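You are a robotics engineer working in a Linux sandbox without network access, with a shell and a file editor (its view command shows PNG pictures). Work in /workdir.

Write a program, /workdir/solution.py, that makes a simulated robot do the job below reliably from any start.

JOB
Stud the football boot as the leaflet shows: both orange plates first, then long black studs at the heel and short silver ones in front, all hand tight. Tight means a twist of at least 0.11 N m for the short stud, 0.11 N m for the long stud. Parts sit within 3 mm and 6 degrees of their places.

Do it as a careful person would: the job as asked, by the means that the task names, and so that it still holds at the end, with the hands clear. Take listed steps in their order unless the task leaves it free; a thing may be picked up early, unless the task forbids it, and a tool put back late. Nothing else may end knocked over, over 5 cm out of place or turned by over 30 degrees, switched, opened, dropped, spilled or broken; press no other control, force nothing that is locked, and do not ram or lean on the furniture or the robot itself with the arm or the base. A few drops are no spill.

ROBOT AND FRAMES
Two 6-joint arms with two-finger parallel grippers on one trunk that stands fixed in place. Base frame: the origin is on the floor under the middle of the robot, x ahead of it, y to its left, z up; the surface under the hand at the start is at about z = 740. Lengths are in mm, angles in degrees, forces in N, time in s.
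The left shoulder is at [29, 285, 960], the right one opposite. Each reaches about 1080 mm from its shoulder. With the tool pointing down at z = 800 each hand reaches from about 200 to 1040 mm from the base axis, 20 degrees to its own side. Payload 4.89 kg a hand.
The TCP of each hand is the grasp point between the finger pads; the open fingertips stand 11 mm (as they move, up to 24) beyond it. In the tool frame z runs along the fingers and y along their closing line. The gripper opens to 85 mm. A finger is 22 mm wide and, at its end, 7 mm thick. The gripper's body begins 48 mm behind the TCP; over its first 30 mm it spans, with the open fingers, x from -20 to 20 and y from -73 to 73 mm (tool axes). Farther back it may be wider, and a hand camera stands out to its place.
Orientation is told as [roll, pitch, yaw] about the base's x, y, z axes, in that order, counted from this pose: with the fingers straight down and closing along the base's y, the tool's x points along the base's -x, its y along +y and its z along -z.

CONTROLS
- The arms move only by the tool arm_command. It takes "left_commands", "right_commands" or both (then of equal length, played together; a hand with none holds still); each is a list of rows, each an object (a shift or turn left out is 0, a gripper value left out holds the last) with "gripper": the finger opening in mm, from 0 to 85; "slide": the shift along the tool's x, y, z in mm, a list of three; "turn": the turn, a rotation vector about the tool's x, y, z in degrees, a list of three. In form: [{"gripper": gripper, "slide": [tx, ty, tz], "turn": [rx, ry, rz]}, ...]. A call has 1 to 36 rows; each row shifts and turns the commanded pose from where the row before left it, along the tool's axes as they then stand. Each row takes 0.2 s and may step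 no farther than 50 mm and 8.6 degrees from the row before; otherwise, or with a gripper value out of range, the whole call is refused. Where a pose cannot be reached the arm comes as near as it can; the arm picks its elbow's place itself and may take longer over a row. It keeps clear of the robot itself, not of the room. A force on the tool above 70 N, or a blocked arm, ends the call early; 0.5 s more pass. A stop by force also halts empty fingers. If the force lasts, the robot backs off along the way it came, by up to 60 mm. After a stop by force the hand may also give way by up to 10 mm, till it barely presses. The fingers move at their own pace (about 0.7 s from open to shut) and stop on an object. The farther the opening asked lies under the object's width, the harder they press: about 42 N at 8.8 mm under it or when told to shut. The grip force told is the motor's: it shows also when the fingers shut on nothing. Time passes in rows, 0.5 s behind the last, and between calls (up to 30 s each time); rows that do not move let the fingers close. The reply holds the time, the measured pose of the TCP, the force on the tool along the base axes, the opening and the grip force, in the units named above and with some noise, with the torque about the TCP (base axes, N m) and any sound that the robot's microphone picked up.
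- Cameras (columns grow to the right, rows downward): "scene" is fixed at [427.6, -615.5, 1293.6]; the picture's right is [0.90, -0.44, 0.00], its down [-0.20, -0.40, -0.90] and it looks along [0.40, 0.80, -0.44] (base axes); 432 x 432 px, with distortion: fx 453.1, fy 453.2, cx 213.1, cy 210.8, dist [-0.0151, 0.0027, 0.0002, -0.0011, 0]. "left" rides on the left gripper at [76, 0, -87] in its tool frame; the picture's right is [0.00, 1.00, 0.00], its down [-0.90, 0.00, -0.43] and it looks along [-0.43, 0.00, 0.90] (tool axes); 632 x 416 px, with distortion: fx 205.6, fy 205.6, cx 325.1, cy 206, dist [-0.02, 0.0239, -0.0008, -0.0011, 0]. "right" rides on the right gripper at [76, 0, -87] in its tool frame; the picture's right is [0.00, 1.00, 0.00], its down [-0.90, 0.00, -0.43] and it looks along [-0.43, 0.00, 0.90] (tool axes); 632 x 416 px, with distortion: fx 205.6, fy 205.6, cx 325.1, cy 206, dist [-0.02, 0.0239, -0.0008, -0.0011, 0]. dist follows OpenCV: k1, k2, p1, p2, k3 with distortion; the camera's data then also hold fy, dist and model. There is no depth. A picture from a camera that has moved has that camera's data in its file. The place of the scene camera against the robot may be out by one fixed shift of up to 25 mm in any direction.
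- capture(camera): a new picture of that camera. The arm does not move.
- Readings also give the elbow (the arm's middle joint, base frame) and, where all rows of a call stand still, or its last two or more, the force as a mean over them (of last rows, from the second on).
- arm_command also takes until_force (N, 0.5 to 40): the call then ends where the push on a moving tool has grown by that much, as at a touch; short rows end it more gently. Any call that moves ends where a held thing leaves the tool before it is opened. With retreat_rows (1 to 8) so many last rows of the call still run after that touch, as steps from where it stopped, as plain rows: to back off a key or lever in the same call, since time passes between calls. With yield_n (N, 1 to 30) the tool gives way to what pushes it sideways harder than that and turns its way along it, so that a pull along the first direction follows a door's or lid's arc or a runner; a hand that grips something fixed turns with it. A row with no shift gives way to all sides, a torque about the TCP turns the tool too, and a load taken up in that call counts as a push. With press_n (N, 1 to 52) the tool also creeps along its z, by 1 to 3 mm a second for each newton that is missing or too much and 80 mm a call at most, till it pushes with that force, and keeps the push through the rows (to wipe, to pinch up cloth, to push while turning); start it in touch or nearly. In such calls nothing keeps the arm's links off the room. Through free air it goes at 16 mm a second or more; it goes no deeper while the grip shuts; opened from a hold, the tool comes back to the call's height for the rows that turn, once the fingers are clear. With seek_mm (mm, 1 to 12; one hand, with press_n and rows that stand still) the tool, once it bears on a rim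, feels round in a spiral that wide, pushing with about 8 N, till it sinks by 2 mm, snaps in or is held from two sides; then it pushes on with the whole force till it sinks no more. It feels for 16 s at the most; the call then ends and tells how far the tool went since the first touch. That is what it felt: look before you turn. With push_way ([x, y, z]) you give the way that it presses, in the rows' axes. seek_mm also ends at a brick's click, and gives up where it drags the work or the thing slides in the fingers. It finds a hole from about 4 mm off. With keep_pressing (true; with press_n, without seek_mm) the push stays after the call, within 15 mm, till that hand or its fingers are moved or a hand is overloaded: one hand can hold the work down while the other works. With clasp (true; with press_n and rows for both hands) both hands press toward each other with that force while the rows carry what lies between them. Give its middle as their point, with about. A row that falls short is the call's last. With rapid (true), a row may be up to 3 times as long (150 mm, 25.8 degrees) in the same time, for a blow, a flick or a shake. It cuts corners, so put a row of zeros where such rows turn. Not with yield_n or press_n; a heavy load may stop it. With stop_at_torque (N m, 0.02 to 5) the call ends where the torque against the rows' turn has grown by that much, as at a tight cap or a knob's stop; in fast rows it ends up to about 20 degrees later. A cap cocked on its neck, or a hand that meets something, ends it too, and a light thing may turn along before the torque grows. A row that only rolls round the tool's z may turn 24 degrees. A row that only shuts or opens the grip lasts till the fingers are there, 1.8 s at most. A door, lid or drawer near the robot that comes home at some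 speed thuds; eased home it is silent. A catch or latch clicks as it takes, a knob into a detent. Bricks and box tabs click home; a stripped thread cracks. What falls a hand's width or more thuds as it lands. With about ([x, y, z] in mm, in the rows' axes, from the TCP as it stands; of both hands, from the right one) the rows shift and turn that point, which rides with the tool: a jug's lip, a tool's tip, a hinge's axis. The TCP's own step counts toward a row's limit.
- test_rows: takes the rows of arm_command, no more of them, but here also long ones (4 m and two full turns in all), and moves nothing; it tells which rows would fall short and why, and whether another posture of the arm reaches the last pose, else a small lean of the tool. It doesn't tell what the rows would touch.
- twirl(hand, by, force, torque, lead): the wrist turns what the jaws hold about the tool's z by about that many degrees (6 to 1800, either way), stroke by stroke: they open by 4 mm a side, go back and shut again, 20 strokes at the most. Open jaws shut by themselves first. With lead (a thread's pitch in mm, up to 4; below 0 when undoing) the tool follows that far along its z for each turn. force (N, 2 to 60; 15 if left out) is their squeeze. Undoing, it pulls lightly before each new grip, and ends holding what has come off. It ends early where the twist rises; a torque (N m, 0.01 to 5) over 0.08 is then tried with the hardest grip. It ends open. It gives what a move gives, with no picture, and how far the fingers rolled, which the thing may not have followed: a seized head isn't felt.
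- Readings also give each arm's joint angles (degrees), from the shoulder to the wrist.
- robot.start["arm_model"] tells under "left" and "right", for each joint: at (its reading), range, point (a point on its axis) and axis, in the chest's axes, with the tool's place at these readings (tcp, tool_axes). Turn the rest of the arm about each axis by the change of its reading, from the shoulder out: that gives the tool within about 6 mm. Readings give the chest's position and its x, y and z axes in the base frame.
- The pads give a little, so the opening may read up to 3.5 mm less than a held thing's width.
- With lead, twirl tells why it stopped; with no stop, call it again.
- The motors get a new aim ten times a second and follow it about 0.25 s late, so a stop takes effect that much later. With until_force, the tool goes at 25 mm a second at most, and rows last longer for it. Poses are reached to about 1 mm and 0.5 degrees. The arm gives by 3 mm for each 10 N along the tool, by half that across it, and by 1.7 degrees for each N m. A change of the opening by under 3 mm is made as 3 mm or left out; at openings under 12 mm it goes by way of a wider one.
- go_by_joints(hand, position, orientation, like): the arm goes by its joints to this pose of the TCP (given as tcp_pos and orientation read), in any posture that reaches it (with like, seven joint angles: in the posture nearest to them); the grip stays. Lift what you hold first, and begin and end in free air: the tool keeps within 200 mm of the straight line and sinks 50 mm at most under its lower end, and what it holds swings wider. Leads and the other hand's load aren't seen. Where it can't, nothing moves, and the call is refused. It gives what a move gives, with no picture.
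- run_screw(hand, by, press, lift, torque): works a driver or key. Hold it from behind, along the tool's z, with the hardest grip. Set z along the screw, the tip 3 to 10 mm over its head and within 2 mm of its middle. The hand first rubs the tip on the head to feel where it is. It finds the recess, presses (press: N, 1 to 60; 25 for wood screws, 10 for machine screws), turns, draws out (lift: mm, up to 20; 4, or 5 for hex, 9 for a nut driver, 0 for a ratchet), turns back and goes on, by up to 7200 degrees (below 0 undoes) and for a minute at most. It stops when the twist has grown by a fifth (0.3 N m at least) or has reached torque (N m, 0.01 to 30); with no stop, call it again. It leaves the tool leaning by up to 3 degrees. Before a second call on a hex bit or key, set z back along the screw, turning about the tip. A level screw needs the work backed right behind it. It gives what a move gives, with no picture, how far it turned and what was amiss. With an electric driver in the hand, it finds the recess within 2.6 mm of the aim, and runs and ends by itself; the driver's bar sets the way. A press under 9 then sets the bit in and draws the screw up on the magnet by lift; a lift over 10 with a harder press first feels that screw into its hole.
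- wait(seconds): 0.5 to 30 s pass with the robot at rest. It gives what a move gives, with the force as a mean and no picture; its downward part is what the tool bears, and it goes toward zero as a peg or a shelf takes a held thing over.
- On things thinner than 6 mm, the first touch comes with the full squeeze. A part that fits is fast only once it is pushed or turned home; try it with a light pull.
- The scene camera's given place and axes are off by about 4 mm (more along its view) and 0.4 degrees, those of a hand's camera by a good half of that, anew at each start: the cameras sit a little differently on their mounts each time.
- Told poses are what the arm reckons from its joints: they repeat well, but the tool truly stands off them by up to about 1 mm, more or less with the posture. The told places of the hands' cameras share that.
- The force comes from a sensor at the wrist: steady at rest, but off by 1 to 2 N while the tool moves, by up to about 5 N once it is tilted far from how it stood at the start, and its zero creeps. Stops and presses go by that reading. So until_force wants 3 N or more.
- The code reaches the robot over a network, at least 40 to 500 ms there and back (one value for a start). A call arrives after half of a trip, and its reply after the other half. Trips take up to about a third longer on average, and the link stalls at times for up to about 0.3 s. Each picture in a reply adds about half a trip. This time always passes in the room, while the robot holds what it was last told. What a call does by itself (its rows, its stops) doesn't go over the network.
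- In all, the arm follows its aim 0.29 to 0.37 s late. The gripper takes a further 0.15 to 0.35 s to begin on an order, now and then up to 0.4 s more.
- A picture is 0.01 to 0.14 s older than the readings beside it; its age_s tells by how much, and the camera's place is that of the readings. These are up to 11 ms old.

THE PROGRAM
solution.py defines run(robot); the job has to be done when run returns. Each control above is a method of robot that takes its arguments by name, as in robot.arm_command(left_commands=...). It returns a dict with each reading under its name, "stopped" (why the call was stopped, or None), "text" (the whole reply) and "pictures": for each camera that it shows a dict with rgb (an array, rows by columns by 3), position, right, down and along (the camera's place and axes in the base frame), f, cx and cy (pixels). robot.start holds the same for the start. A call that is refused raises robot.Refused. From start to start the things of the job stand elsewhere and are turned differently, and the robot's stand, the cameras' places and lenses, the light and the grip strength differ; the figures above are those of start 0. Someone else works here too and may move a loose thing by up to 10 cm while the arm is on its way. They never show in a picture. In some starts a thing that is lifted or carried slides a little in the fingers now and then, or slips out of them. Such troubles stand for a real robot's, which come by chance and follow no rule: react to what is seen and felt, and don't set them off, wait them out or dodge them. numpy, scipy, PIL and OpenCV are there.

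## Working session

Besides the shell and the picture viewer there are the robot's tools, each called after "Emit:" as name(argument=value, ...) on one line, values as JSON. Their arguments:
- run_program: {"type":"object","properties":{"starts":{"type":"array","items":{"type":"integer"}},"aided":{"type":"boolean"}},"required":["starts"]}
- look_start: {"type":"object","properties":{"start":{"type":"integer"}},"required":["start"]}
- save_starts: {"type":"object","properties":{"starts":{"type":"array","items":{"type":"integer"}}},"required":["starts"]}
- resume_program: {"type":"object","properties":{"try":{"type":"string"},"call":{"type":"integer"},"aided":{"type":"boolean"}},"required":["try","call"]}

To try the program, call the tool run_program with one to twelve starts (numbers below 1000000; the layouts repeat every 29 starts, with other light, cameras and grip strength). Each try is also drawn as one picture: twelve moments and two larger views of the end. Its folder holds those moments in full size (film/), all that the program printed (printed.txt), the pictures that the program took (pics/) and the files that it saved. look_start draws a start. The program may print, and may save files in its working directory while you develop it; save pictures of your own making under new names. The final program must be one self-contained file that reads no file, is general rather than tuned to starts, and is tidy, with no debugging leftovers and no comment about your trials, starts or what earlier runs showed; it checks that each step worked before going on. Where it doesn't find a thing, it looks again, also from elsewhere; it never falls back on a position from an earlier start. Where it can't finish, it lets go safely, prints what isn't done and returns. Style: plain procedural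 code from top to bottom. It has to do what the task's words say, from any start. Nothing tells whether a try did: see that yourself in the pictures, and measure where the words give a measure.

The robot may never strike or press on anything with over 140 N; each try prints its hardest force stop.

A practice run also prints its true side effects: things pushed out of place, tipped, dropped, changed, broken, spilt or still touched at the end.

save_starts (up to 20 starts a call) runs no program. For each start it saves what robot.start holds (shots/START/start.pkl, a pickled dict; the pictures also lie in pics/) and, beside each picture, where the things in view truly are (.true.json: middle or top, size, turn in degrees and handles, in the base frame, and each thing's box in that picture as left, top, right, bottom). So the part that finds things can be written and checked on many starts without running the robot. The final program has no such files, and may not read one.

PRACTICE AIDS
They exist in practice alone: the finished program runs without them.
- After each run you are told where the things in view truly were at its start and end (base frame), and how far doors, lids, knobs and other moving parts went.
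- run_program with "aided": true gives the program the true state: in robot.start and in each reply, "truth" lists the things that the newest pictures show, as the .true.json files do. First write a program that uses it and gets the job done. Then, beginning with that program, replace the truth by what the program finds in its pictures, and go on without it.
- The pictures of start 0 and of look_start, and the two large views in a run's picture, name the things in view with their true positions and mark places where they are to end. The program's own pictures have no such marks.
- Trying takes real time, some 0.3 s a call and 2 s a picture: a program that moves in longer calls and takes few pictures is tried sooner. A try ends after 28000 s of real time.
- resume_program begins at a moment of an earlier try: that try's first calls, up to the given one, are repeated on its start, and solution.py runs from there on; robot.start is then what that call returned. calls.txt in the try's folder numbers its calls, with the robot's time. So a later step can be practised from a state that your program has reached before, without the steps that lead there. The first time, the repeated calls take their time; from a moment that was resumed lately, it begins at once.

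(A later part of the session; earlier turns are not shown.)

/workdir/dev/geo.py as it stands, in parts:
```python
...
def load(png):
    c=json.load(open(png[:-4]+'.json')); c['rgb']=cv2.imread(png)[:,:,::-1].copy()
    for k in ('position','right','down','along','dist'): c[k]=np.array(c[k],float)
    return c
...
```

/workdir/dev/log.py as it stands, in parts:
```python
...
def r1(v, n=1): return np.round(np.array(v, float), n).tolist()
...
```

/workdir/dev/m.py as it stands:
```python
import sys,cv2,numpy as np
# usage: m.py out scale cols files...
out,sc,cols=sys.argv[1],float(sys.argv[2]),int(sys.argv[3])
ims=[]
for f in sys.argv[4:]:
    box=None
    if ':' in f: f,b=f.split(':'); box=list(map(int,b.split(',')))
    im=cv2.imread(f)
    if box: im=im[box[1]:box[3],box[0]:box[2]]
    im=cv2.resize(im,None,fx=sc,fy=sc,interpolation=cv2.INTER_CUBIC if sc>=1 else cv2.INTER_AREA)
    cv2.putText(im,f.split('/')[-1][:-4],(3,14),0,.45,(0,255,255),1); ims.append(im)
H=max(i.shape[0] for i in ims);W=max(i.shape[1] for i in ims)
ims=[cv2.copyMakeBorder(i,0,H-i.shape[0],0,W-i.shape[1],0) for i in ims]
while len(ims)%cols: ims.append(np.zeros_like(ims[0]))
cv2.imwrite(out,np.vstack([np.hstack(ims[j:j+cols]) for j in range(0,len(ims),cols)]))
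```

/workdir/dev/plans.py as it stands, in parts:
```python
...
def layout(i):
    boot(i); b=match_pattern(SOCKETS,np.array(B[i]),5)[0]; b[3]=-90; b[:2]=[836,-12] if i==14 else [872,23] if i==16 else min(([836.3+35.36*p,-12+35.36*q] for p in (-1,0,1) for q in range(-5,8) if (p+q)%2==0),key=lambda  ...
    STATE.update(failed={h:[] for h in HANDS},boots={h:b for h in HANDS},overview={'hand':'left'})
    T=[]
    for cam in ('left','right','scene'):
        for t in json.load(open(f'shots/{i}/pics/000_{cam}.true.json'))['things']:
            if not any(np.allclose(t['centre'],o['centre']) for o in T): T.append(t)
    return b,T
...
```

```bash
cd /workdir; ls runs/024*; ls runs/024_start108 | head -30; grep -v '^#' runs/024_start108/log.txt | cut -c1-220 | head -150
```

```text
runs/024_start103:
calls.txt
film
film.png
log.txt
pics
printed.txt
solution.py
v_004.pkl
v_004.png
v_007.pkl
v_007.png
v_010.pkl
v_010.png
v_013.pkl
v_013.png
v_016.pkl
v_016.png
v_020.pkl
v_020.png
v_023.pkl
v_023.png
v_026.pkl
v_026.png
v_029.pkl
v_029.png
v_033.pkl
v_033.png
v_038.pkl
v_038.png
v_045.pkl
v_045.png
v_053.pkl
v_053.png
v_056.pkl
v_056.png
v_061.pkl
v_061.png
v_068.pkl
v_068.png
v_074.pkl
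v_074.png
v_078.pkl
v_078.png
v_083.pkl
v_083.png
v_087.pkl
v_087.png
v_092.pkl
v_092.png
v_155.pkl
v_155.png
v_160.pkl
v_160.png
v_164.pkl
v_164.png
v_170.pkl
v_170.png
v_273.pkl
v_273.png
v_278.pkl
v_278.png
v_282.pkl
v_282.png
v_287.pkl
v_287.png
v_348.pkl
v_348.png
v_353.pkl
v_353.png
v_357.pkl
v_357.png
v_362.pkl
v_362.png
v_463.pkl
v_463.png
v_468.pkl
v_468.png
v_472.pkl
v_472.png
v_478.pkl
v_478.png
v_539.pkl
v_539.png
v_544.pkl
v_544.png
v_548.pkl
v_548.png
v_554.pkl
v_554.png

runs/024_start104:
calls.txt
film
film.png
log.txt
pics
printed.txt
solution.py
v_004.pkl
v_004.png
v_007.pkl
v_007.png
v_010.pkl
v_010.png
v_013.pkl
v_013.png
v_016.pkl
v_016.png
v_020.pkl
v_020.png
v_023.pkl
v_023.png
v_026.pkl
v_026.png
v_029.pkl
v_029.png
v_033.pkl
v_033.png
v_038.pkl
v_038.png
v_045.pkl
v_045.png
v_049.pkl
v_049.png
v_058.pkl
v_058.png
v_061.pkl
v_061.png
v_066.pkl
v_066.png
v_073.pkl
v_073.png
v_080.pkl
v_080.png
v_084.pkl
v_084.png
v_089.pkl
v_089.png
v_093.pkl
v_093.png
v_098.pkl
v_098.png
v_162.pkl
v_162.png
v_167.pkl
v_167.png
v_171.pkl
v_171.png
v_177.pkl
v_177.png
v_277.pkl
v_277.png
v_282.pkl
v_282.png
v_286.pkl
v_286.png
v_291.pkl
v_291.png
v_306.pkl
v_306.png
v_311.pkl
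v_311.png
v_315.pkl
v_315.png
v_320.pkl
v_320.png
v_334.pkl
v_334.png
v_339.pkl
v_339.png
v_343.pkl
v_343.png
v_348.pkl
v_348.png
v_409.pkl
v_409.png
v_414.pkl
v_414.png
v_418.pkl
v_418.png
v_423.pkl
v_423.png
v_527.pkl
v_527.png
v_532.pkl
v_532.png
v_536.pkl
v_536.png
v_542.pkl
v_542.png
v_604.pkl
v_604.png
v_609.pkl
v_609.png
v_613.pkl
v_613.png
v_619.pkl
v_619.png

runs/024_start108:
calls.txt
film
film.png
log.txt
pics
printed.txt
solution.py
v_004.pkl
v_004.png
v_007.pkl
v_007.png
v_010.pkl
v_010.png
v_013.pkl
v_013.png
v_016.pkl
v_016.png
v_020.pkl
v_020.png
v_023.pkl
v_023.png
v_026.pkl
v_026.png
v_029.pkl
v_029.png
v_033.pkl
v_033.png
v_038.pkl
v_038.png
v_045.pkl
v_045.png
v_052.pkl
v_052.png
v_055.pkl
v_055.png
v_060.pkl
v_060.png
v_067.pkl
v_067.png
v_074.pkl
v_074.png
v_078.pkl
v_078.png
v_083.pkl
v_083.png
v_087.pkl
v_087.png
v_093.pkl
v_093.png
v_155.pkl
v_155.png
v_160.pkl
v_160.png
v_164.pkl
v_164.png
v_170.pkl
v_170.png
v_231.pkl
v_231.png
v_236.pkl
v_236.png
v_240.pkl
v_240.png
v_246.pkl
v_246.png
v_314.pkl
v_314.png
v_319.pkl
v_319.png
v_324.pkl
v_324.png
v_330.pkl
v_330.png
v_344.pkl
v_344.png
v_349.pkl
v_349.png
v_353.pkl
v_353.png
v_359.pkl
v_359.png
v_364.pkl
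v_364.png
v_368.pkl
v_368.png
v_373.pkl
v_373.png
v_387.pkl
v_387.png
v_392.pkl
v_392.png
v_396.pkl
v_396.png
v_402.pkl
v_402.png
v_466.pkl
v_466.png
v_471.pkl
v_471.png
v_475.pkl
v_475.png
v_481.pkl
v_481.png
v_494.pkl
v_494.png
v_499.pkl
v_499.png
v_503.pkl
v_503.png
v_508.pkl
v_508.png
v_521.pkl
v_521.png
v_526.pkl
v_526.png
v_530.pkl
v_530.png
v_535.pkl
v_535.png
v_551.pkl
v_551.png
v_556.pkl
v_556.png
v_560.pkl
v_560.png
v_565.pkl
v_565.png

runs/024_start87:
calls.txt
film
film.png
log.txt
pics
printed.txt
solution.py
v_004.pkl
v_004.png
v_007.pkl
v_007.png
v_010.pkl
v_010.png
v_013.pkl
v_013.png
v_016.pkl
v_016.png
v_020.pkl
v_020.png
v_023.pkl
v_023.png
v_026.pkl
v_026.png
v_029.pkl
v_029.png
v_033.pkl
v_033.png
v_038.pkl
v_038.png
v_045.pkl
v_045.png
v_053.pkl
v_053.png
v_056.pkl
v_056.png
v_061.pkl
v_061.png
v_068.pkl
v_068.png
v_074.pkl
v_074.png
v_078.pkl
v_078.png
v_083.pkl
v_083.png
v_087.pkl
v_087.png
v_092.pkl
v_092.png
v_105.pkl
v_105.png
v_110.pkl
v_110.png
v_114.pkl
v_114.png
v_119.pkl
v_119.png
v_181.pkl
v_181.png
v_186.pkl
v_186.png
v_190.pkl
v_190.png
v_195.pkl
v_195.png
v_291.pkl
v_291.png
v_296.pkl
v_296.png
v_300.pkl
v_300.png
v_306.pkl
v_306.png
v_319.pkl
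v_319.png
v_322.pkl
v_322.png
v_326.pkl
v_326.png
v_329.pkl
v_329.png
v_334.pkl
v_334.png
v_338.pkl
v_338.png
v_341.pkl
v_341.png
v_346.pkl
v_346.png
v_349.pkl
v_349.png
v_354.pkl
v_354.png
v_359.pkl
v_359.png
v_362.pkl
v_362.png
v_367.pkl
v_367.png
v_372.pkl
v_372.png
v_376.pkl
v_376.png
v_381.pkl
v_381.png
v_441.pkl
v_441.png
v_445.pkl
v_445.png
v_448.pkl
v_448.png
v_453.pkl
v_453.png
v_457.pkl
v_457.png
v_460.pkl
v_460.png
v_465.pkl
v_465.png
v_469.pkl
v_469.png
v_474.pkl
v_474.png
v_478.pkl
v_478.png
v_481.pkl
v_481.png
v_486.pkl
v_486.png
v_490.pkl
v_490.png
v_493.pkl
v_493.png
v_498.pkl
v_498.png
v_502.pkl
v_502.png
v_507.pkl
v_507.png
v_511.pkl
v_511.png
v_516.pkl
v_516.png
v_520.pkl
v_520.png
v_525.pkl
v_525.png
v_529.pkl
v_529.png
v_534.pkl
v_534.png
v_538.pkl
v_538.png
v_543.pkl
v_543.png
v_547.pkl
v_547.png
v_550.pkl
v_550.png
v_555.pkl
v_555.png
v_559.pkl
v_559.png
v_562.pkl
v_562.png
v_567.pkl
v_567.png
v_571.pkl
v_571.png
v_576.pkl
v_576.png
v_580.pkl
v_580.png
v_585.pkl
v_585.png
v_589.pkl
v_589.png
v_592.pkl
v_592.png
v_597.pkl
v_597.png
v_602.pkl
v_602.png
v_606.pkl
v_606.png
v_611.pkl
v_611.png
v_673.pkl
v_673.png
v_678.pkl
v_678.png
v_682.pkl
v_682.png
v_688.pkl
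v_688.png
v_702.pkl
v_702.png
v_707.pkl
v_707.png
v_711.pkl
v_711.png
v_716.pkl
v_716.png

runs/024_start90:
calls.txt
film
film.png
log.txt
pics
printed.txt
solution.py
v_004.pkl
v_004.png
v_007.pkl
v_007.png
v_010.pkl
v_010.png
v_013.pkl
v_013.png
v_016.pkl
v_016.png
v_020.pkl
v_020.png
v_023.pkl
v_023.png
v_026.pkl
v_026.png
v_029.pkl
v_029.png
v_033.pkl
v_033.png
v_039.pkl
v_039.png
v_046.pkl
v_046.png
v_053.pkl
v_053.png
v_057.pkl
v_057.png
v_062.pkl
v_062.png
v_069.pkl
v_069.png
v_076.pkl
v_076.png
v_080.pkl
v_080.png
v_085.pkl
v_085.png
v_089.pkl
v_089.png
v_094.pkl
v_094.png
v_162.pkl
v_162.png
v_167.pkl
v_167.png
v_171.pkl
v_171.png
v_176.pkl
v_176.png
v_335.pkl
v_335.png
v_339.pkl
v_339.png
v_342.pkl
v_342.png
v_346.pkl
v_346.png
v_350.pkl
v_350.png
v_355.pkl
v_355.png
v_417.pkl
v_417.png
v_422.pkl
v_422.png
v_426.pkl
v_426.png
v_431.pkl
v_431.png
v_443.pkl
v_443.png
v_448.pkl
v_448.png
v_452.pkl
v_452.png
v_457.pkl
v_457.png
v_575.pkl
v_575.png
v_580.pkl
v_580.png
v_584.pkl
v_584.png
v_589.pkl
v_589.png
v_603.pkl
v_603.png
v_608.pkl
v_608.png
v_612.pkl
v_612.png
v_618.pkl
v_618.png
v_680.pkl
v_680.png
v_685.pkl
v_685.png
v_689.pkl
v_689.png
v_694.pkl
v_694.png
v_707.pkl
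v_707.png
v_712.pkl
v_712.png
v_716.pkl
v_716.png
v_721.pkl
v_721.png
v_735.pkl
v_735.png
v_740.pkl
v_740.png
v_744.pkl
v_744.png
v_750.pkl
v_750.png

runs/024_start99:
calls.txt
film
film.png
log.txt
pics
printed.txt
solution.py
v_004.pkl
v_004.png
v_007.pkl
v_007.png
v_010.pkl
v_010.png
v_013.pkl
v_013.png
v_016.pkl
v_016.png
v_020.pkl
v_020.png
v_023.pkl
v_023.png
v_026.pkl
v_026.png
v_029.pkl
v_029.png
v_033.pkl
v_033.png
v_038.pkl
v_038.png
v_045.pkl
v_045.png
v_052.pkl
v_052.png
v_055.pkl
v_055.png
v_060.pkl
v_060.png
v_067.pkl
v_067.png
v_074.pkl
v_074.png
v_078.pkl
v_078.png
v_083.pkl
v_083.png
v_087.pkl
v_087.png
v_093.pkl
v_093.png
v_154.pkl
v_154.png
v_159.pkl
v_159.png
v_164.pkl
v_164.png
v_170.pkl
v_170.png
v_232.pkl
v_232.png
v_237.pkl
v_237.png
v_241.pkl
v_241.png
v_247.pkl
v_247.png
v_315.pkl
v_315.png
v_320.pkl
v_320.png
v_324.pkl
v_324.png
v_330.pkl
v_330.png
v_391.pkl
v_391.png
v_396.pkl
v_396.png
v_400.pkl
v_400.png
v_406.pkl
v_406.png
v_468.pkl
v_468.png
v_473.pkl
v_473.png
v_477.pkl
v_477.png
v_483.pkl
v_483.png
calls.txt
film
film.png
log.txt
pics
printed.txt
solution.py
v_004.pkl
v_004.png
v_007.pkl
v_007.png
v_010.pkl
v_010.png
v_013.pkl
v_013.png
v_016.pkl
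v_016.png
v_020.pkl
v_020.png
v_023.pkl
v_023.png
v_026.pkl
v_026.png
v_029.pkl
v_029.png
v_033.pkl
v_033.png
v_038.pkl
v_038.png
v_045.pkl
   boot [836.56, 130.32, -1.0, -90.07, 0.0, 0.0, 0.25] 0.71 [4.0, 2.0, 4.0, 4.0, 2.0, 4.0]
   boot [836.69, 129.72, -0.5, -90.07, 0.0, -0.12, -0.12] 0.67 [2.0, 2.0, 3.0, 3.0, 4.0, 3.0]
   plate forefoot [729.0, 417.8, 760.0, 259.9, 0.0] [728.1, 418.0, 760.2, 263.4, 2.5] 0.22
   seated? [-7.5, -6.0, 3.75, -0.5, 0.0] 0.01
   plan {'hand': 'left', 'name': 'forefoot', 'reverse': np.True_, 'offset': array([ 0. ,  0. , 30.9]), 'angle': np.float64(0.0)} [728.1, 418.0, 760.0, 263.7, 0.0]
   plate forefoot [728.1, 418.0, 760.0, 263.7, 0.0] [728.4, 418.4, 759.2, 263.7, 0.2] 0.22
   refit forefoot [0.28, 0.0, 0.0, 0.0, 0.0] 0.22
   truth-held [0.4, -1.3, 0.2] -90.0 0 expected lean -0.2
   held forefoot [-0.84, 0.19, -0.47, 0.0, 0.62] 0.28
   touch True [-0.26, -0.54, 0.1, 359.87, -0.0]
   seated? [-1.12, -0.28, -1.03, -0.25, 0.0] 0.22
   plate heel [829.0, 407.7, 760.0, -10.1, 0.0] [831.5, 406.3, 759.6, -6.4, 0.0] 0.24
   seated? [10.5, -1.5, -18.38, -3.5, 0.0] 0.01
   seated? [10.5, -1.5, -18.38, -3.5, 0.0] 0.01
   plan {'hand': 'left', 'name': 'heel', 'reverse': np.False_, 'offset': array([ 0. ,  0. , 22.7]), 'angle': np.float64(0.0)} [831.5, 406.5, 760.0, -6.2, 0.0]
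   plate heel [831.5, 406.5, 760.0, -6.2, 0.0] [832.0, 406.9, 759.0, -6.4, 0.0] 0.22
   refit heel [0.0, 0.38, 0.0, -0.25, 0.0] 0.22
   truth-held [-0.0, 0.3, 0.3] -90.0 1 expected lean -0.4
   held heel [0.19, 0.0, -0.38, -0.25, -0.25] 0.19
   touch True [-0.06, -0.13, -0.0, 0.07, -0.2]
   seated? [0.28, 0.19, -0.47, -0.38, 0.0] 0.24
   spots [(45, 'l', [673.0, -48.0, 768.0]), (44, 'l', [739.0, -78.0, 768.0]), (42, 's', [655.0, -0.0, 768.0]), (41, 's', [722.0, -32.0, 768.0]), (40, 's', [909.0, -2.0, 750.0]), (33, 's', [685.0, -98.0, 768.0]), (32, 'l'
   stud short [655.0, -0.1, 768.0] [656.3, -0.8, 760.0, 0.0, 0.0] [(149, 35.4), (180, 31.4), (114, 28.3), (0, 24.9), (98, 23.2), (27, 22.8), (0, 42.1), (149, 36.3), (114, 32.8), (180, 31.4), (98, 31.3), (27, 30.0)] 2
   plan 2.1 True left [656.5, -0.8, 785.9, -24.6, 0.0] [656.5, -0.8, 760.0, -24.6, 0.0] [0.0, 0.0, 25.9] 328.0
   refit short [-0.1, 0.0, 0.0, 0.0, 0.0] 38.9 False
   touch [0.0, 0.0, -1.22]
   pull [1.1, 0.9, -7.8] 0.0
   caught 93.71428571428572
   turned 421.6 False
   turned 749.9 False
   turned 1078.0 False
   turned 1405.7 False
   turned 1528.9 True
   twists [-0.01, 0.15, 0.22, 0.17, 0.13, 0.2, 0.18, 0.2] -0.01 -0.03 proud -0.4 lean 0.0
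   twist 0.197 1528.9
   spots [(47, 'l', [739.0, -78.0, 768.0]), (47, 'l', [673.0, -48.0, 768.0]), (45, 's', [722.0, -32.0, 768.0]), (39, 's', [909.0, -1.0, 750.0]), (36, 's', [686.0, -98.0, 768.0]), (34, 'l', [752.0, -71.0, 768.0])]
   stud short [722.5, -31.6, 768.0] [723.0, -32.1, 760.4, 0.0, 0.0] [(149, 35.1), (180, 29.7), (114, 22.3), (27, 19.8), (98, 19.4), (0, 17.6), (0, 38.8), (149, 35.1), (114, 30.7), (180, 29.5), (98, 29.0), (27, 27.5)] 2
   plan 2.1 True left [723.0, -32.1, 785.9, -24.7, 0.0] [723.0, -32.1, 760.0, -24.7, 0.0] [0.0, 0.0, 25.9] 328.0
   refit short [0.0, 0.0, 0.0, 0.0, 0.0] 38.0 False
   touch [0.0, 0.0, -1.61]
   pull [0.9, 0.0, -7.4] 0.0
   caught 93.71428571428572
   turned 421.6 False
   turned 749.7 False
   turned 1077.6 False
   turned 1405.7 False
   turned 1528.9 True
   twists [-0.06, 0.2, 0.16, 0.23, 0.2, 0.22, 0.07, 0.19] -0.01 -0.02 proud -0.4 lean 0.0
   twist 0.218 1528.9
   spots [(47, 'l', [739.0, -78.0, 768.0]), (45, 'l', [673.0, -48.0, 768.0]), (36, 's', [685.0, -96.0, 768.0]), (35, 's', [909.0, -1.0, 750.0]), (31, 'l', [752.0, -72.0, 768.0]), (24, 'l', [656.0, -51.0, 768.0]), (21, 's
   stud short [684.9, -96.1, 768.0] [686.7, -96.4, 761.2, 0.0, 0.0] [(149, 35.9), (180, 31.5), (114, 21.9), (98, 21.5), (27, 20.6), (0, 18.9), (0, 43.6), (149, 36.9), (114, 32.8), (180, 32.1), (27, 31.3), (98, 29.2)] 2
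   plan 2.1 True left [686.7, -96.1, 785.9, -30.0, 0.0] [686.7, -96.1, 760.0, -30.0, 0.0] [0.0, 0.0, 25.9] 328.0
   refit short [0.3, -0.2, 0.0, 0.0, 0.0] 42.4 False
   touch [0.0, 0.0, -1.22]
   pull [2.7, -3.5, -6.7] 0.0
   caught 93.71428571428572
   turned 374.6 False
   turned 655.8 False
   turned 937.3 False
   turned 1218.4 False
   turned 1499.1 False
   turned 1535.9 True
   twists [-0.07, 0.18, 0.21, 0.24, 0.22, 0.21, 0.22, 0.22] -0.0 -0.021 proud -0.4 lean 0.0
   twist 0.226 1535.9
   spots [(45, 'l', [739.0, -78.0, 768.0]), (44, 'l', [673.0, -48.0, 768.0]), (36, 's', [909.0, -1.0, 750.0]), (30, 's', [752.0, -71.0, 768.0])]
   stud short [908.9, -1.5, 750.0] [904.8, -3.2, 745.5, 0.0, 0.0] [(0, 41.6), (149, 39.5), (27, 34.1), (98, 31.3), (114, 31.3), (180, 29.1), (27, 27.6), (0, 23.0), (98, 21.7), (114, 21.5), (149, 17.1), (180, 14.0)] 2
   plan 60.5 False right [903.5, -5.0, 767.2, 63.1, 8.0] [904.9, -2.4, 744.0, 63.1, 0.0] [0.3, 0.0, 23.4] 0.0
   refit short [0.5, 0.0, 0.0, 0.0, 0.0] 42.2 False
   spots [(42, 's', [658.0, 188.0, 750.0]), (38, 'l', [670.0, -44.0, 768.0]), (36, 'l', [734.0, -74.0, 768.0]), (23, 's', [678.0, 377.0, 750.0])]
   stud short [657.5, 188.2, 750.0] [643.9, 202.6, 776.1, 84.0, 98.0] [(98, -7.1), (27, -7.9), (0, -8.1), (114, -8.6), (149, -8.7), (180, -10.9), (98, -7.1), (114, -8.5), (27, -8.6), (149, -9.0), (0, -9.8), (180, -11.2)]
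    >> right hand out of reach, approached as far as the arm can: row 17 (row 17: the arm would meet the other arm; short by 11.0 mm and 4.0 degrees)
TROUBLE The short stud for socket 6 the arm fell short
   spots [(39, 's', [593.0, 209.0, 750.0]), (36, 'l', [670.0, -44.0, 768.0]), (36, 'l', [736.0, -74.0, 768.0]), (23, 'l', [791.0, 293.0, 750.0]), (21, 's', [679.0, 363.0, 768.0]), (21, 'l', [705.0, 49.0, 750.0])]
   stud short [592.5, 208.9, 750.0] [600.4, 205.8, 750.7, 357.0, 98.0] [(98, 35.3), (114, 33.5), (149, 31.4), (27, 30.4), (180, 27.2), (0, 26.9), (27, 17.3), (98, 16.9), (114, 14.9), (0, 11.4), (180, 11.0), (149, 9.5)] 2
   plan 130.4 False right [590.2, 206.7, 768.3, -3.0, 24.0] [600.5, 206.1, 749.9, -3.0, 98.0] [-1.9, 0.0, 20.9] 0.0
   refit short [1.0, -0.3, 0.0, 0.0, 0.0] 37.0 False
   spots [(38, 'l', [670.0, -44.0, 768.0]), (37, 'l', [734.0, -74.0, 768.0]), (37, 's', [650.0, 198.0, 750.0]), (28, 'l', [788.0, 290.0, 750.0]), (23, 's', [679.0, 363.0, 768.0])]
   stud short [649.6, 197.8, 750.0] [653.4, 192.6, 743.6, 306.0, 27.0] [(27, 38.7), (149, 36.0), (180, 32.4), (0, 31.7), (114, 30.1), (98, 29.7), (27, 21.6), (114, 18.6), (98, 17.3), (0, 17.0), (149, 14.1), (180, 10.6)] 
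   plan 13.1 True left [649.6, 197.9, 768.3, -54.0, 24.0] [653.6, 192.4, 744.7, -54.0, 27.0] [3.4, 0.0, 24.3] 125.0
   refit short [-0.3, 0.6, 0.0, 0.0, 0.0] 34.7 False
   touch [0.0, 0.0, -1.03]
   pull [0.7, -3.5, -4.1] 0.0
   caught 93.71428571428572
   turned 421.8 False
   turned 749.9 False
   turned 1077.9 False
   turned 1405.9 False
   turned 1528.9 True
   twists [-0.03, 0.21, 0.21, 0.2, 0.21, 0.2, 0.21, 0.18] -0.01 -0.02 proud -0.2 lean 0.0
   twist 0.218 1528.9
   spots [(47, 'l', [739.0, -78.0, 768.0]), (46, 'l', [673.0, -48.0, 768.0]), (34, 'l', [752.0, -74.0, 768.0])]
   stud long [738.9, -78.2, 768.0] [738.1, -79.9, 760.6, 0.0, 0.0] [(180, 34.0), (98, 29.3), (27, 23.7), (0, 22.5), (0, 45.5), (180, 32.4), (98, 31.6), (27, 29.2)] 2
   plan 2.1 True left [738.1, -79.7, 785.9, -27.2, 0.0] [738.1, -79.7, 760.0, -27.2, 0.0] [0.0, 0.0, 25.9] 328.0
   refit long [-0.2, 0.0, 0.0, 0.0, 0.0] 45.1 False
    >> heard: thud
TROUBLE The long stud for socket 1 stopped in row 10 (left hand): the held thing left the tool; the commanded pose is now the measured one
   spots [(47, 'l', [739.0, -80.0, 768.0]), (46, 'l', [673.0, -48.0, 768.0]), (31, 'l', [752.0, -72.0, 768.0])]
   stud long [738.9, -79.7, 768.0] [737.8, -80.3, 760.4, 0.0, 0.0] [(180, 33.6), (98, 28.4), (27, 26.0), (0, 23.8), (0, 46.7), (180, 32.7), (98, 30.4), (27, 28.8)] 2
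   plan 2.7 True left [738.0, -80.3, 785.9, 2.7, 0.0] [738.0, -80.3, 760.0, 2.7, 0.0] [0.0, 0.0, 25.9] 328.0
   refit long [-0.2, 0.0, 0.0, 0.0, 0.0] 45.8 False
    >> heard: thud
TROUBLE The long stud for socket 1 stopped in row 17 (left hand): the held thing left the tool; the commanded pose is now the measured one
   spots [(41, 'l', [765.0, 95.0, 750.0]), (36, 'l', [673.0, -45.0, 768.0])]
   stud long [764.9, 94.8, 750.0] [766.7, 86.4, 749.8, 297.0, 98.0] [(98, 39.8), (27, 27.1), (180, 20.9), (0, 19.1), (27, 15.0), (0, 12.1), (98, 11.2), (180, 3.5)] 2
   plan 191.7 False right [759.7, 92.0, 768.0, -33.3, 32.0] [767.5, 86.9, 750.0, -33.3, 99.2] [1.7, 0.0, 20.3] 0.0
   refit long [-0.2, 0.0, 0.0, 0.0, 0.0] 43.5 False
    >> right hand out of reach, approached as far as the arm can: row 5 (row 5: the arm would meet the other arm; short by 23.0 mm and 0.0 degrees)
TROUBLE The long stud for socket 1 the arm fell short
    >> right hand out of reach, approached as far as the arm can: row 4 (row 4: the arm would meet the other arm; short by 7.0 mm and 0.0 degrees)
    >> heard: thud
   spots [(43, 'l', [635.0, 187.0, 750.0]), (38, 'l', [670.0, -44.0, 768.0])]
   stud long [635.3, 186.7, 750.0] [630.6, 193.5, 750.4, 90.0, 98.0] [(98, 43.9), (27, 30.8), (0, 28.6), (180, 28.0), (98, 23.2), (27, 21.0), (0, 18.8), (180, 10.7)] 2
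   plan 130.6 False right [630.8, 183.2, 768.3, 90.0, 24.0] [630.8, 193.5, 749.9, 90.0, 98.0] [-1.9, 0.0, 20.9] 0.0
   refit long [0.4, 0.0, 0.0, 0.0, 0.0] 39.7 False
    >> right hand out of reach, approached as far as the arm can: row 9 (row 9: the arm would meet the other arm; short by 11.0 mm and 0.0 degrees)
TROUBLE The long stud for socket 1 the arm fell short
    >> right hand out of reach, approached as far as the arm can: row 1 (row 1: the arm would meet the other arm; short by 19.0 mm and 0.0 degrees)
TROUBLE backing off the arm fell short
    >> right hand out of reach, approached as far as the arm can: row 1 (row 1: the arm would meet the other arm; short by 19.0 mm and 0.0 degrees)
TROUBLE The long stud for socket 1 the arm fell short
    >> right hand out of reach, approached as far as the arm can: row 1 (row 1: the arm would meet the other arm; short by 19.0 mm and 0.0 degrees)
TROUBLE backing off the arm fell short
    >> right hand out of reach, approached as far as the arm can: row 1 (row 1: the arm would meet the other arm; short by 19.0 mm and 0.0 degrees)
TROUBLE The long stud for socket 1 the arm fell short
    >> right hand out of reach, approached as far as the arm can: row 1 (row 1: the arm would meet the other arm; short by 19.0 mm and 0.0 degrees)
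TROUBLE backing off the arm fell short
    >> right hand out of reach, approached as far as the arm can: row 1 (row 1: the arm would meet the other arm; short by 19.0 mm and 0.0 degrees)
TROUBLE The long stud for socket 1 the arm fell short
    >> right hand out of reach, approached as far as the arm can: row 1 (row 1: the arm would meet the other arm; short by 19.0 mm and 0.0 degrees)
TROUBLE backing off the arm fell short
    >> right hand out of reach, approached as far as the arm can: row 1 (row 1: the arm would meet the other arm; short by 19.0 mm and 0.0 degrees)
TROUBLE The long stud for socket 1 the arm fell short
    >> right hand out of reach, approached as far as the arm can: row 1 (row 1: the arm would meet the other arm; short by 19.0 mm and 0.0 degrees)
TROUBLE backing off the arm fell short
    >> right hand out of reach, approached as far as the arm can: row 1 (row 1: the arm would meet the other arm; short by 19.0 mm and 0.0 degrees)
TROUBLE The long stud for socket 1 the arm fell short
    >> right hand out of reach, approached as far as the arm can: row 1 (row 1: the arm would meet the other arm; short by 19.0 mm and 0.0 degrees)
TROUBLE backing off the arm fell short
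    >> right hand out of reach, approached as far as the arm can: row 1 (row 1: the arm would meet the other arm; short by 19.0 mm and 0.0 degrees)
TROUBLE The long stud for socket 1 the arm fell short
    >> right hand out of reach, approached as far as the arm can: row 1 (row 1: the arm would meet the other arm; short by 19.0 mm and 0.0 degrees)
TROUBLE backing off the arm fell short
    >> right hand out of reach, approached as far as the arm can: row 1 (row 1: the arm would meet the other arm; short by 19.0 mm and 0.0 degrees)
TROUBLE The long stud for socket 1 the arm fell short
    >> right hand out of reach, approached as far as the arm can: row 1 (row 1: the arm would meet the other arm; short by 19.0 mm and 0.0 degrees)
TROUBLE backing off the arm fell short
    >> right hand out of reach, approached as far as the arm can: row 1 (row 1: the arm would meet the other arm; short by 19.0 mm and 0.0 degrees)
TROUBLE The long stud for socket 1 the arm fell short
    >> right hand out of reach, approached as far as the arm can: row 1 (row 1: the arm would meet the other arm; short by 19.0 mm and 0.0 degrees)
TROUBLE backing off the arm fell short
```

```bash
cd /workdir; grep -n 'meet the other arm' runs/024_start108/log.txt | head -6; awk 'NR>=1' runs/024_start108/log.txt | grep -B6 -m1 'row 17 (row 17' | cut -c1-200;  grep -B5 -A3 -m1 'row 9 (row 9' runs/024_start108/log.txt | cut -c1-200; grep -l 'meet the other arm' runs/*/log.txt; python3 - <<'E'
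import pickle
r=pickle.load(open('/workdir/runs/024_start108/v_565.pkl','rb'))
for k,v in r['now'].items(): print(k,v)
print(r['state']['arms'])
E
```

```text
425:    >> right hand out of reach, approached as far as the arm can: row 17 (row 17: the arm would meet the other arm; short by 11.0 mm and 4.0 degrees)
648:    >> right hand out of reach, approached as far as the arm can: row 5 (row 5: the arm would meet the other arm; short by 23.0 mm and 0.0 degrees)
653:    >> right hand out of reach, approached as far as the arm can: row 4 (row 4: the arm would meet the other arm; short by 7.0 mm and 0.0 degrees)
690:    >> right hand out of reach, approached as far as the arm can: row 9 (row 9: the arm would meet the other arm; short by 11.0 mm and 0.0 degrees)
693:    >> right hand out of reach, approached as far as the arm can: row 1 (row 1: the arm would meet the other arm; short by 19.0 mm and 0.0 degrees)
696:    >> right hand out of reach, approached as far as the arm can: row 1 (row 1: the arm would meet the other arm; short by 19.0 mm and 0.0 degrees)
#350 t746.5 r n25  [657.2, 188.4, 964.6] [-0.1, 0.1, 141.5] F [0.2, 0.1, 0.4] T [-0.03, 0.02, 0.0] g 50.0 0.1 
#351 t748.6 r n7  [657.6, 188.6, 858.8] [-0.1, 0.1, 141.5] F [0.6, 0.3, 0.5] T [-0.06, 0.09, 0.01] g 50.0 0.1 
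#352 t751.7 r n5 {'until_force': 12.0} [657.1, 187.9, 809.4] [-0.1, 0.1, 141.5] F [0.0, 0.1, -0.6] T [-0.02, 0.0, 0.01] g 50.0 0.1 
#353 capture right
   stud short [657.5, 188.2, 750.0] [643.9, 202.6, 776.1, 84.0, 98.0] [(98, -7.1), (27, -7.9), (0, -8.1), (114, -8.6), (149, -8.7), (180, -10.9), (98, -7.1), (114, -8.5), (27, -8.6), (149, -9.0), (0, 
#354 t757.9 r n20  [637.2, 314.0, 965.6] [0.2, 25.2, 179.5] F [0.8, 0.5, 0.6] T [-0.14, 0.14, -0.01] g 50.0 0.1 
    >> right hand out of reach, approached as far as the arm can: row 17 (row 17: the arm would meet the other arm; short by 11.0 mm and 4.0 degrees)
#571 t1239.1 r n9  [642.5, 206.8, 828.2] [0.0, 31.6, 126.2] F [1.3, 1.0, 0.8] T [-0.12, 0.21, -0.09] g 18.8 41.7 
#572 t1242.2 r n5 {'until_force': 12.0} [651.1, 194.1, 781.9] [0.0, 31.6, 126.2] F [1.0, 0.7, 0.7] T [-0.08, 0.17, -0.05] g 18.8 41.6 
#573 t1244.8 r n13 {'until_force': 4.0} [651.0, 194.3, 766.3] [0.0, 31.6, 126.2] F [1.4, 0.4, 1.3] T [-0.09, 0.21, -0.08] g 18.8 41.1 STOP stopped in row 10 (right hand): the force on the tool changed
#574 t1246.1 r n1  [651.0, 194.3, 766.2] [0.0, 31.6, 126.2] F [1.8, 0.4, 0.6] T [-0.06, 0.25, -0.08] g 32.0 0.2 
#575 t1248.7 r n14  [641.5, 207.1, 908.0] [0.2, 32.3, 126.9] F [1.4, 0.6, 0.1] T [-0.11, 0.18, -0.1] g 32.0 0.1 
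    >> right hand out of reach, approached as far as the arm can: row 9 (row 9: the arm would meet the other arm; short by 11.0 mm and 0.0 degrees)
TROUBLE The long stud for socket 1 the arm fell short
#576 t1249.6 r n6  [641.6, 207.2, 907.7] [0.3, 32.3, 126.9] F [1.1, 0.8, 0.0] T [-0.13, 0.13, -0.09] g 32.0 0.0 
    >> right hand out of reach, approached as far as the arm can: row 1 (row 1: the arm would meet the other arm; short by 19.0 mm and 0.0 degrees)
runs/024_start108/log.txt
stopped None
taken 
{'left': {'shoulder': array([ 60. , 419.9, 960.1]), 'offset': np.float64(-133.9643), 'length': np.float64(816.9523879720441), 'wrist': np.float64(99.95150008971491), 'hand': np.float64(242.02078000000003)}, 'right': {'shoulder': array([  60. , -420.1,  960.1]), 'offset': np.float64(134.1495), 'length': np.float64(817.0220021420546), 'wrist': np.float64(100.00326073210782), 'hand': np.float64(242.04427999999996)}}
```

```bash
cd /workdir; python3 - <<'E'
import pickle,numpy as np
np.set_printoptions(precision=2,suppress=True)
s=pickle.load(open('/workdir/shots/0/start.pkl','rb'))
for h in ('left','right'):
    m=s['arm_model'][h]
    for k,v in m.items(): print(h,k,np.array(v).tolist())
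E
cat dev/ed.py; cat dev/plans.py | head -60
```

```text
left at [12.89, 3.21, 0.0, 87.68, 91.03, 89.95, 12.78]
left range [[-170.0, 170.0], [-95.0, 112.0], [0.0, 0.0], [2.0, 164.0], [-66.0, 273.0], [-170.0, 170.0], [-175.0, 175.0]]
left point [[60.0, 420.0, 0.0], [29.2, 285.5, 0.0], [29.2, 285.5, 0.0], [81.7, 407.9, 424.3], [463.7, 320.4, 418.2], [435.4, 196.6, 418.2], [533.1, 174.2, 318.5]]
left axis [[0.0, 0.0, -1.0], [0.2231, 0.9748, 0.0], [0.0, 0.0, 0.0], [0.2231, 0.9748, 0.0], [-0.2231, -0.9748, 0.0], [0.9748, -0.2231, 0.0024], [-0.0022, 0.0014, 1.0]]
left slides [False, False, False, False, False, False, False]
left tcp [533.4, 174.0, 176.4]
left tool_axes [[-1.0, 0.002, -0.0022], [0.002, 1.0, -0.0014], [0.0022, -0.0014, -1.0]]
right at [9.18, 6.14, 0.0, 85.84, 91.99, 89.99, 9.2]
right range [[-170.0, 170.0], [-95.0, 112.0], [0.0, 0.0], [2.0, 164.0], [-66.0, 273.0], [-170.0, 170.0], [-175.0, 175.0]]
right point [[60.0, -420.0, 0.0], [38.0, -283.8, 0.0], [38.0, -283.8, 0.0], [103.8, -405.8, 422.6], [490.5, -343.4, 409.0], [470.3, -218.0, 409.0], [569.0, -202.0, 309.0]]
right axis [[0.0, 0.0, 1.0], [-0.1595, 0.9872, 0.0], [0.0, 0.0, 0.0], [-0.1595, 0.9872, 0.0], [0.1595, -0.9872, 0.0], [-0.9872, -0.1595, -0.0002], [0.0002, 0.0001, -1.0]]
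right slides [False, False, False, False, False, False, False]
right tcp [569.0, -202.0, 167.0]
right tool_axes [[-1.0, 0.0004, -0.0002], [0.0004, 1.0, 0.0001], [0.0002, 0.0001, -1.0]]
def sub(f,a,b):
    f='/workdir/src/'+f; s=open(f).read(); assert s.count(a)==1,(f,s.count(a),a); open(f,'w').write(s.replace(a,b))
def fn(f,name,new):
    import re
    f='/workdir/src/'+f; s=open(f).read(); i=s.index('def %s('%name); m=re.search(r'\n\n\n(?=\S)',s[i:]); j=i+m.start() if m else len(s.rstrip())
    if new.strip(): s=s[:i]+new.strip('\n')+s[j:]
    else: s=s[:i]+s[j:].lstrip('\n')
    open(f,'w').write(s.rstrip()+'\n')
H,M,V,PS,SS,SE,HA,PL,ST,R='10_head.py 20_motion.py 30_vision.py 35_plates_seen.py 40_studs_seen.py 50_search.py 60_handling.py 65_plates.py 70_studs.py 90_run.py'.split()
exec(open('/workdir/dev/t3.py').read())
import json
from multiprocessing import Pool
B=pickle.load(open('dev/boots.pkl','rb'))
log=lambda *a: None
def layout(i):
    boot(i); b=match_pattern(SOCKETS,np.array(B[i]),5)[0]; b[3]=-90; b[:2]=[836,-12] if i==14 else [872,23] if i==16 else min(([836.3+35.36*p,-12+35.36*q] for p in (-1,0,1) for q in range(-5,8) if (p+q)%2==0),key=lambda c:distance(c,b)); note_boot(b)
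    STATE.update(failed={h:[] for h in HANDS},boots={h:b for h in HANDS},overview={'hand':'left'})
    T=[]
    for cam in ('left','right','scene'):
        for t in json.load(open(f'shots/{i}/pics/000_{cam}.true.json'))['things']:
            if not any(np.allclose(t['centre'],o['centre']) for o in T): T.append(t)
    return b,T
def board(T):
    pts=[]
    for t in T:
        if t['name']=='stud holder':
            pts+=list(placed(np.array([[x,y,0] for x in np.arange(-79,80,3.9) for y in np.arange(-54,55,4.)]),[*t['centre'][:2],760,t['yaw'],0]))
    return pts
def one(i):
    b,T=layout(i); out=['%d boot %s'%(i,r1(b[:2],0))]
    for name in PLATE_ORDER:
        t=[t for t in T if name in t['name']][0]
        p=np.array([*t['centre'][:2],760,t['yaw']+(90 if name=='heel' else 0),0.])
        try:
            c,h,_,w=min(holds_for_seat(name,p),key=lambda c:c[0]); out.append('%s %s%d%s'%(name[0]+'X'*('cross' in h['name']),h['hand'][0],h['angle'],'' if way_to_seat(h,fixed_cloud()) else ' STAGED'))
        except ValueError: out.append(name+' FAIL')
        STATE['done'].append(name)
    STATE['overview']={'hand':'right'}
    studs=[t for t in T if t['name'].endswith('stud')]
    for t in studs:
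        kind=t['name'].split()[0]; ground=760 if t['centre'][2]>757 else 740
        tilt=t['tilt']; z=ground+(rest_height(kind,tilt) if tilt else 4*(ground==740))
        stud=np.array([*t['centre'][:2],z,t['yaw'],tilt],float)
        cloud=np.vstack([fixed_cloud(),*board(T),*[stud_cloud(np.array(o['centre'])-8*UP) for o in studs if o is not t]])
        try:
            h,p,w=plan_stud(kind,3 if kind=='short' else 1,stud,ground,cloud); sp=span(starting_arc(h,3 if kind=='short' else 1,fixed_cloud()))
            out.append('%s%s %s%d%s'%(kind[0].upper(),'' if ground==760 else '~%d'%tilt,h['hand'][0],h['angle'],'' if sp>=55 else ' staged'))
        except Trouble: out.append(kind+' FAIL %s'%t['centre'])
    arcs=[]
    for n,kind in STUD_ORDER:
        try:
            h,a=stroke_plan(n,kind); STATE['done'].append(n); arcs.append('%s%d/%d'%(h[0],span(a),a[0][4]))
        except Trouble: arcs.append('FAIL')
    return ' | '.join(out)+'  ARCS '+' '.join(arcs)
stroke_plan=lambda n,kind: working_arc(n,6,lambda lean: np.array([min(lean, 6), 0, fingertip(WIDTH[kind]) - 1.2 - lean / 20]),150)
if __name__=='__main__':
    for l in Pool(int(__import__('os').cpu_count())).imap(one,[int(a) for a in sys.argv[1:]] or range(29)): print(l,flush=True)
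```

View /workdir/runs/024_start108/film.png

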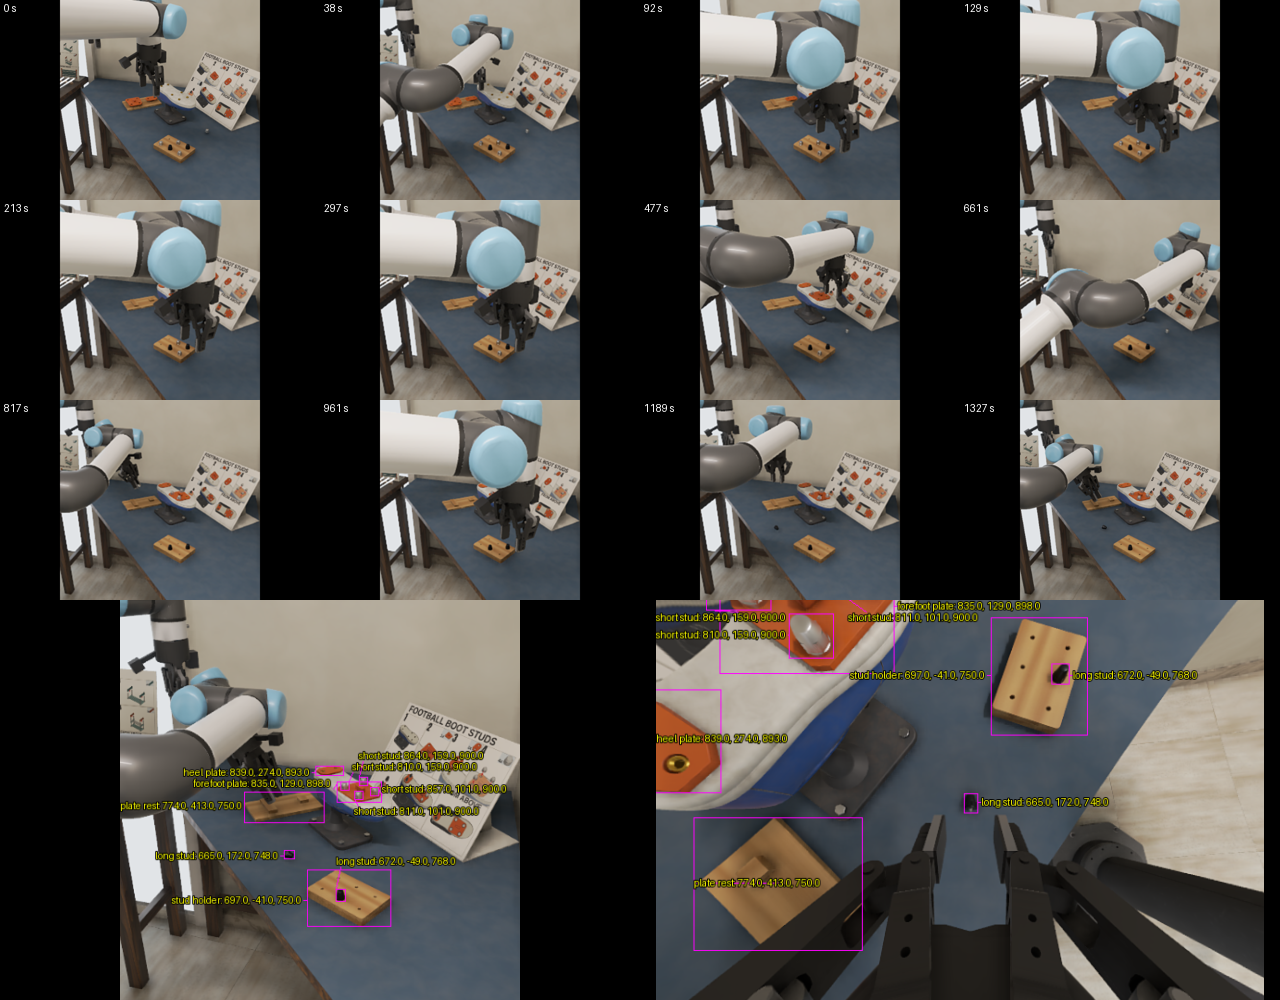

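```bash
cd /workdir; python3 dev/m.py v/a.png 1 2 shots/0/pics/000_left.png shots/0/pics/000_right.png shots/21/pics/000_left.png shots/21/pics/000_right.png; OMP_NUM_THREADS=1 python3 - <<'E'
exec(open('/workdir/dev/plans.py').read().split("if __name__")[0])
print([(i,r1(layout(i)[0][:2],0)) for i in range(29)])
E
```

```text
[(0, [836.0, -12.0]), (1, [836.0, 200.0]), (2, [872.0, 94.0]), (3, [872.0, -47.0]), (4, [836.0, -12.0]), (5, [836.0, -12.0]), (6, [836.0, -12.0]), (7, [836.0, -12.0]), (8, [801.0, -47.0]), (9, [836.0, -12.0]), (10, [801.0, 23.0]), (11, [872.0, -118.0]), (12, [836.0, 200.0]), (13, [836.0, 59.0]), (14, [836.0, -12.0]), (15, [836.0, 129.0]), (16, [872.0, 23.0]), (17, [872.0, 23.0]), (18, [836.0, -12.0]), (19, [872.0, -47.0]), (20, [836.0, -83.0]), (21, [836.0, 129.0]), (22, [801.0, -47.0]), (23, [801.0, 23.0]), (24, [836.0, -83.0]), (25, [836.0, 200.0]), (26, [836.0, -12.0]), (27, [801.0, -47.0]), (28, [836.0, -12.0])]
```

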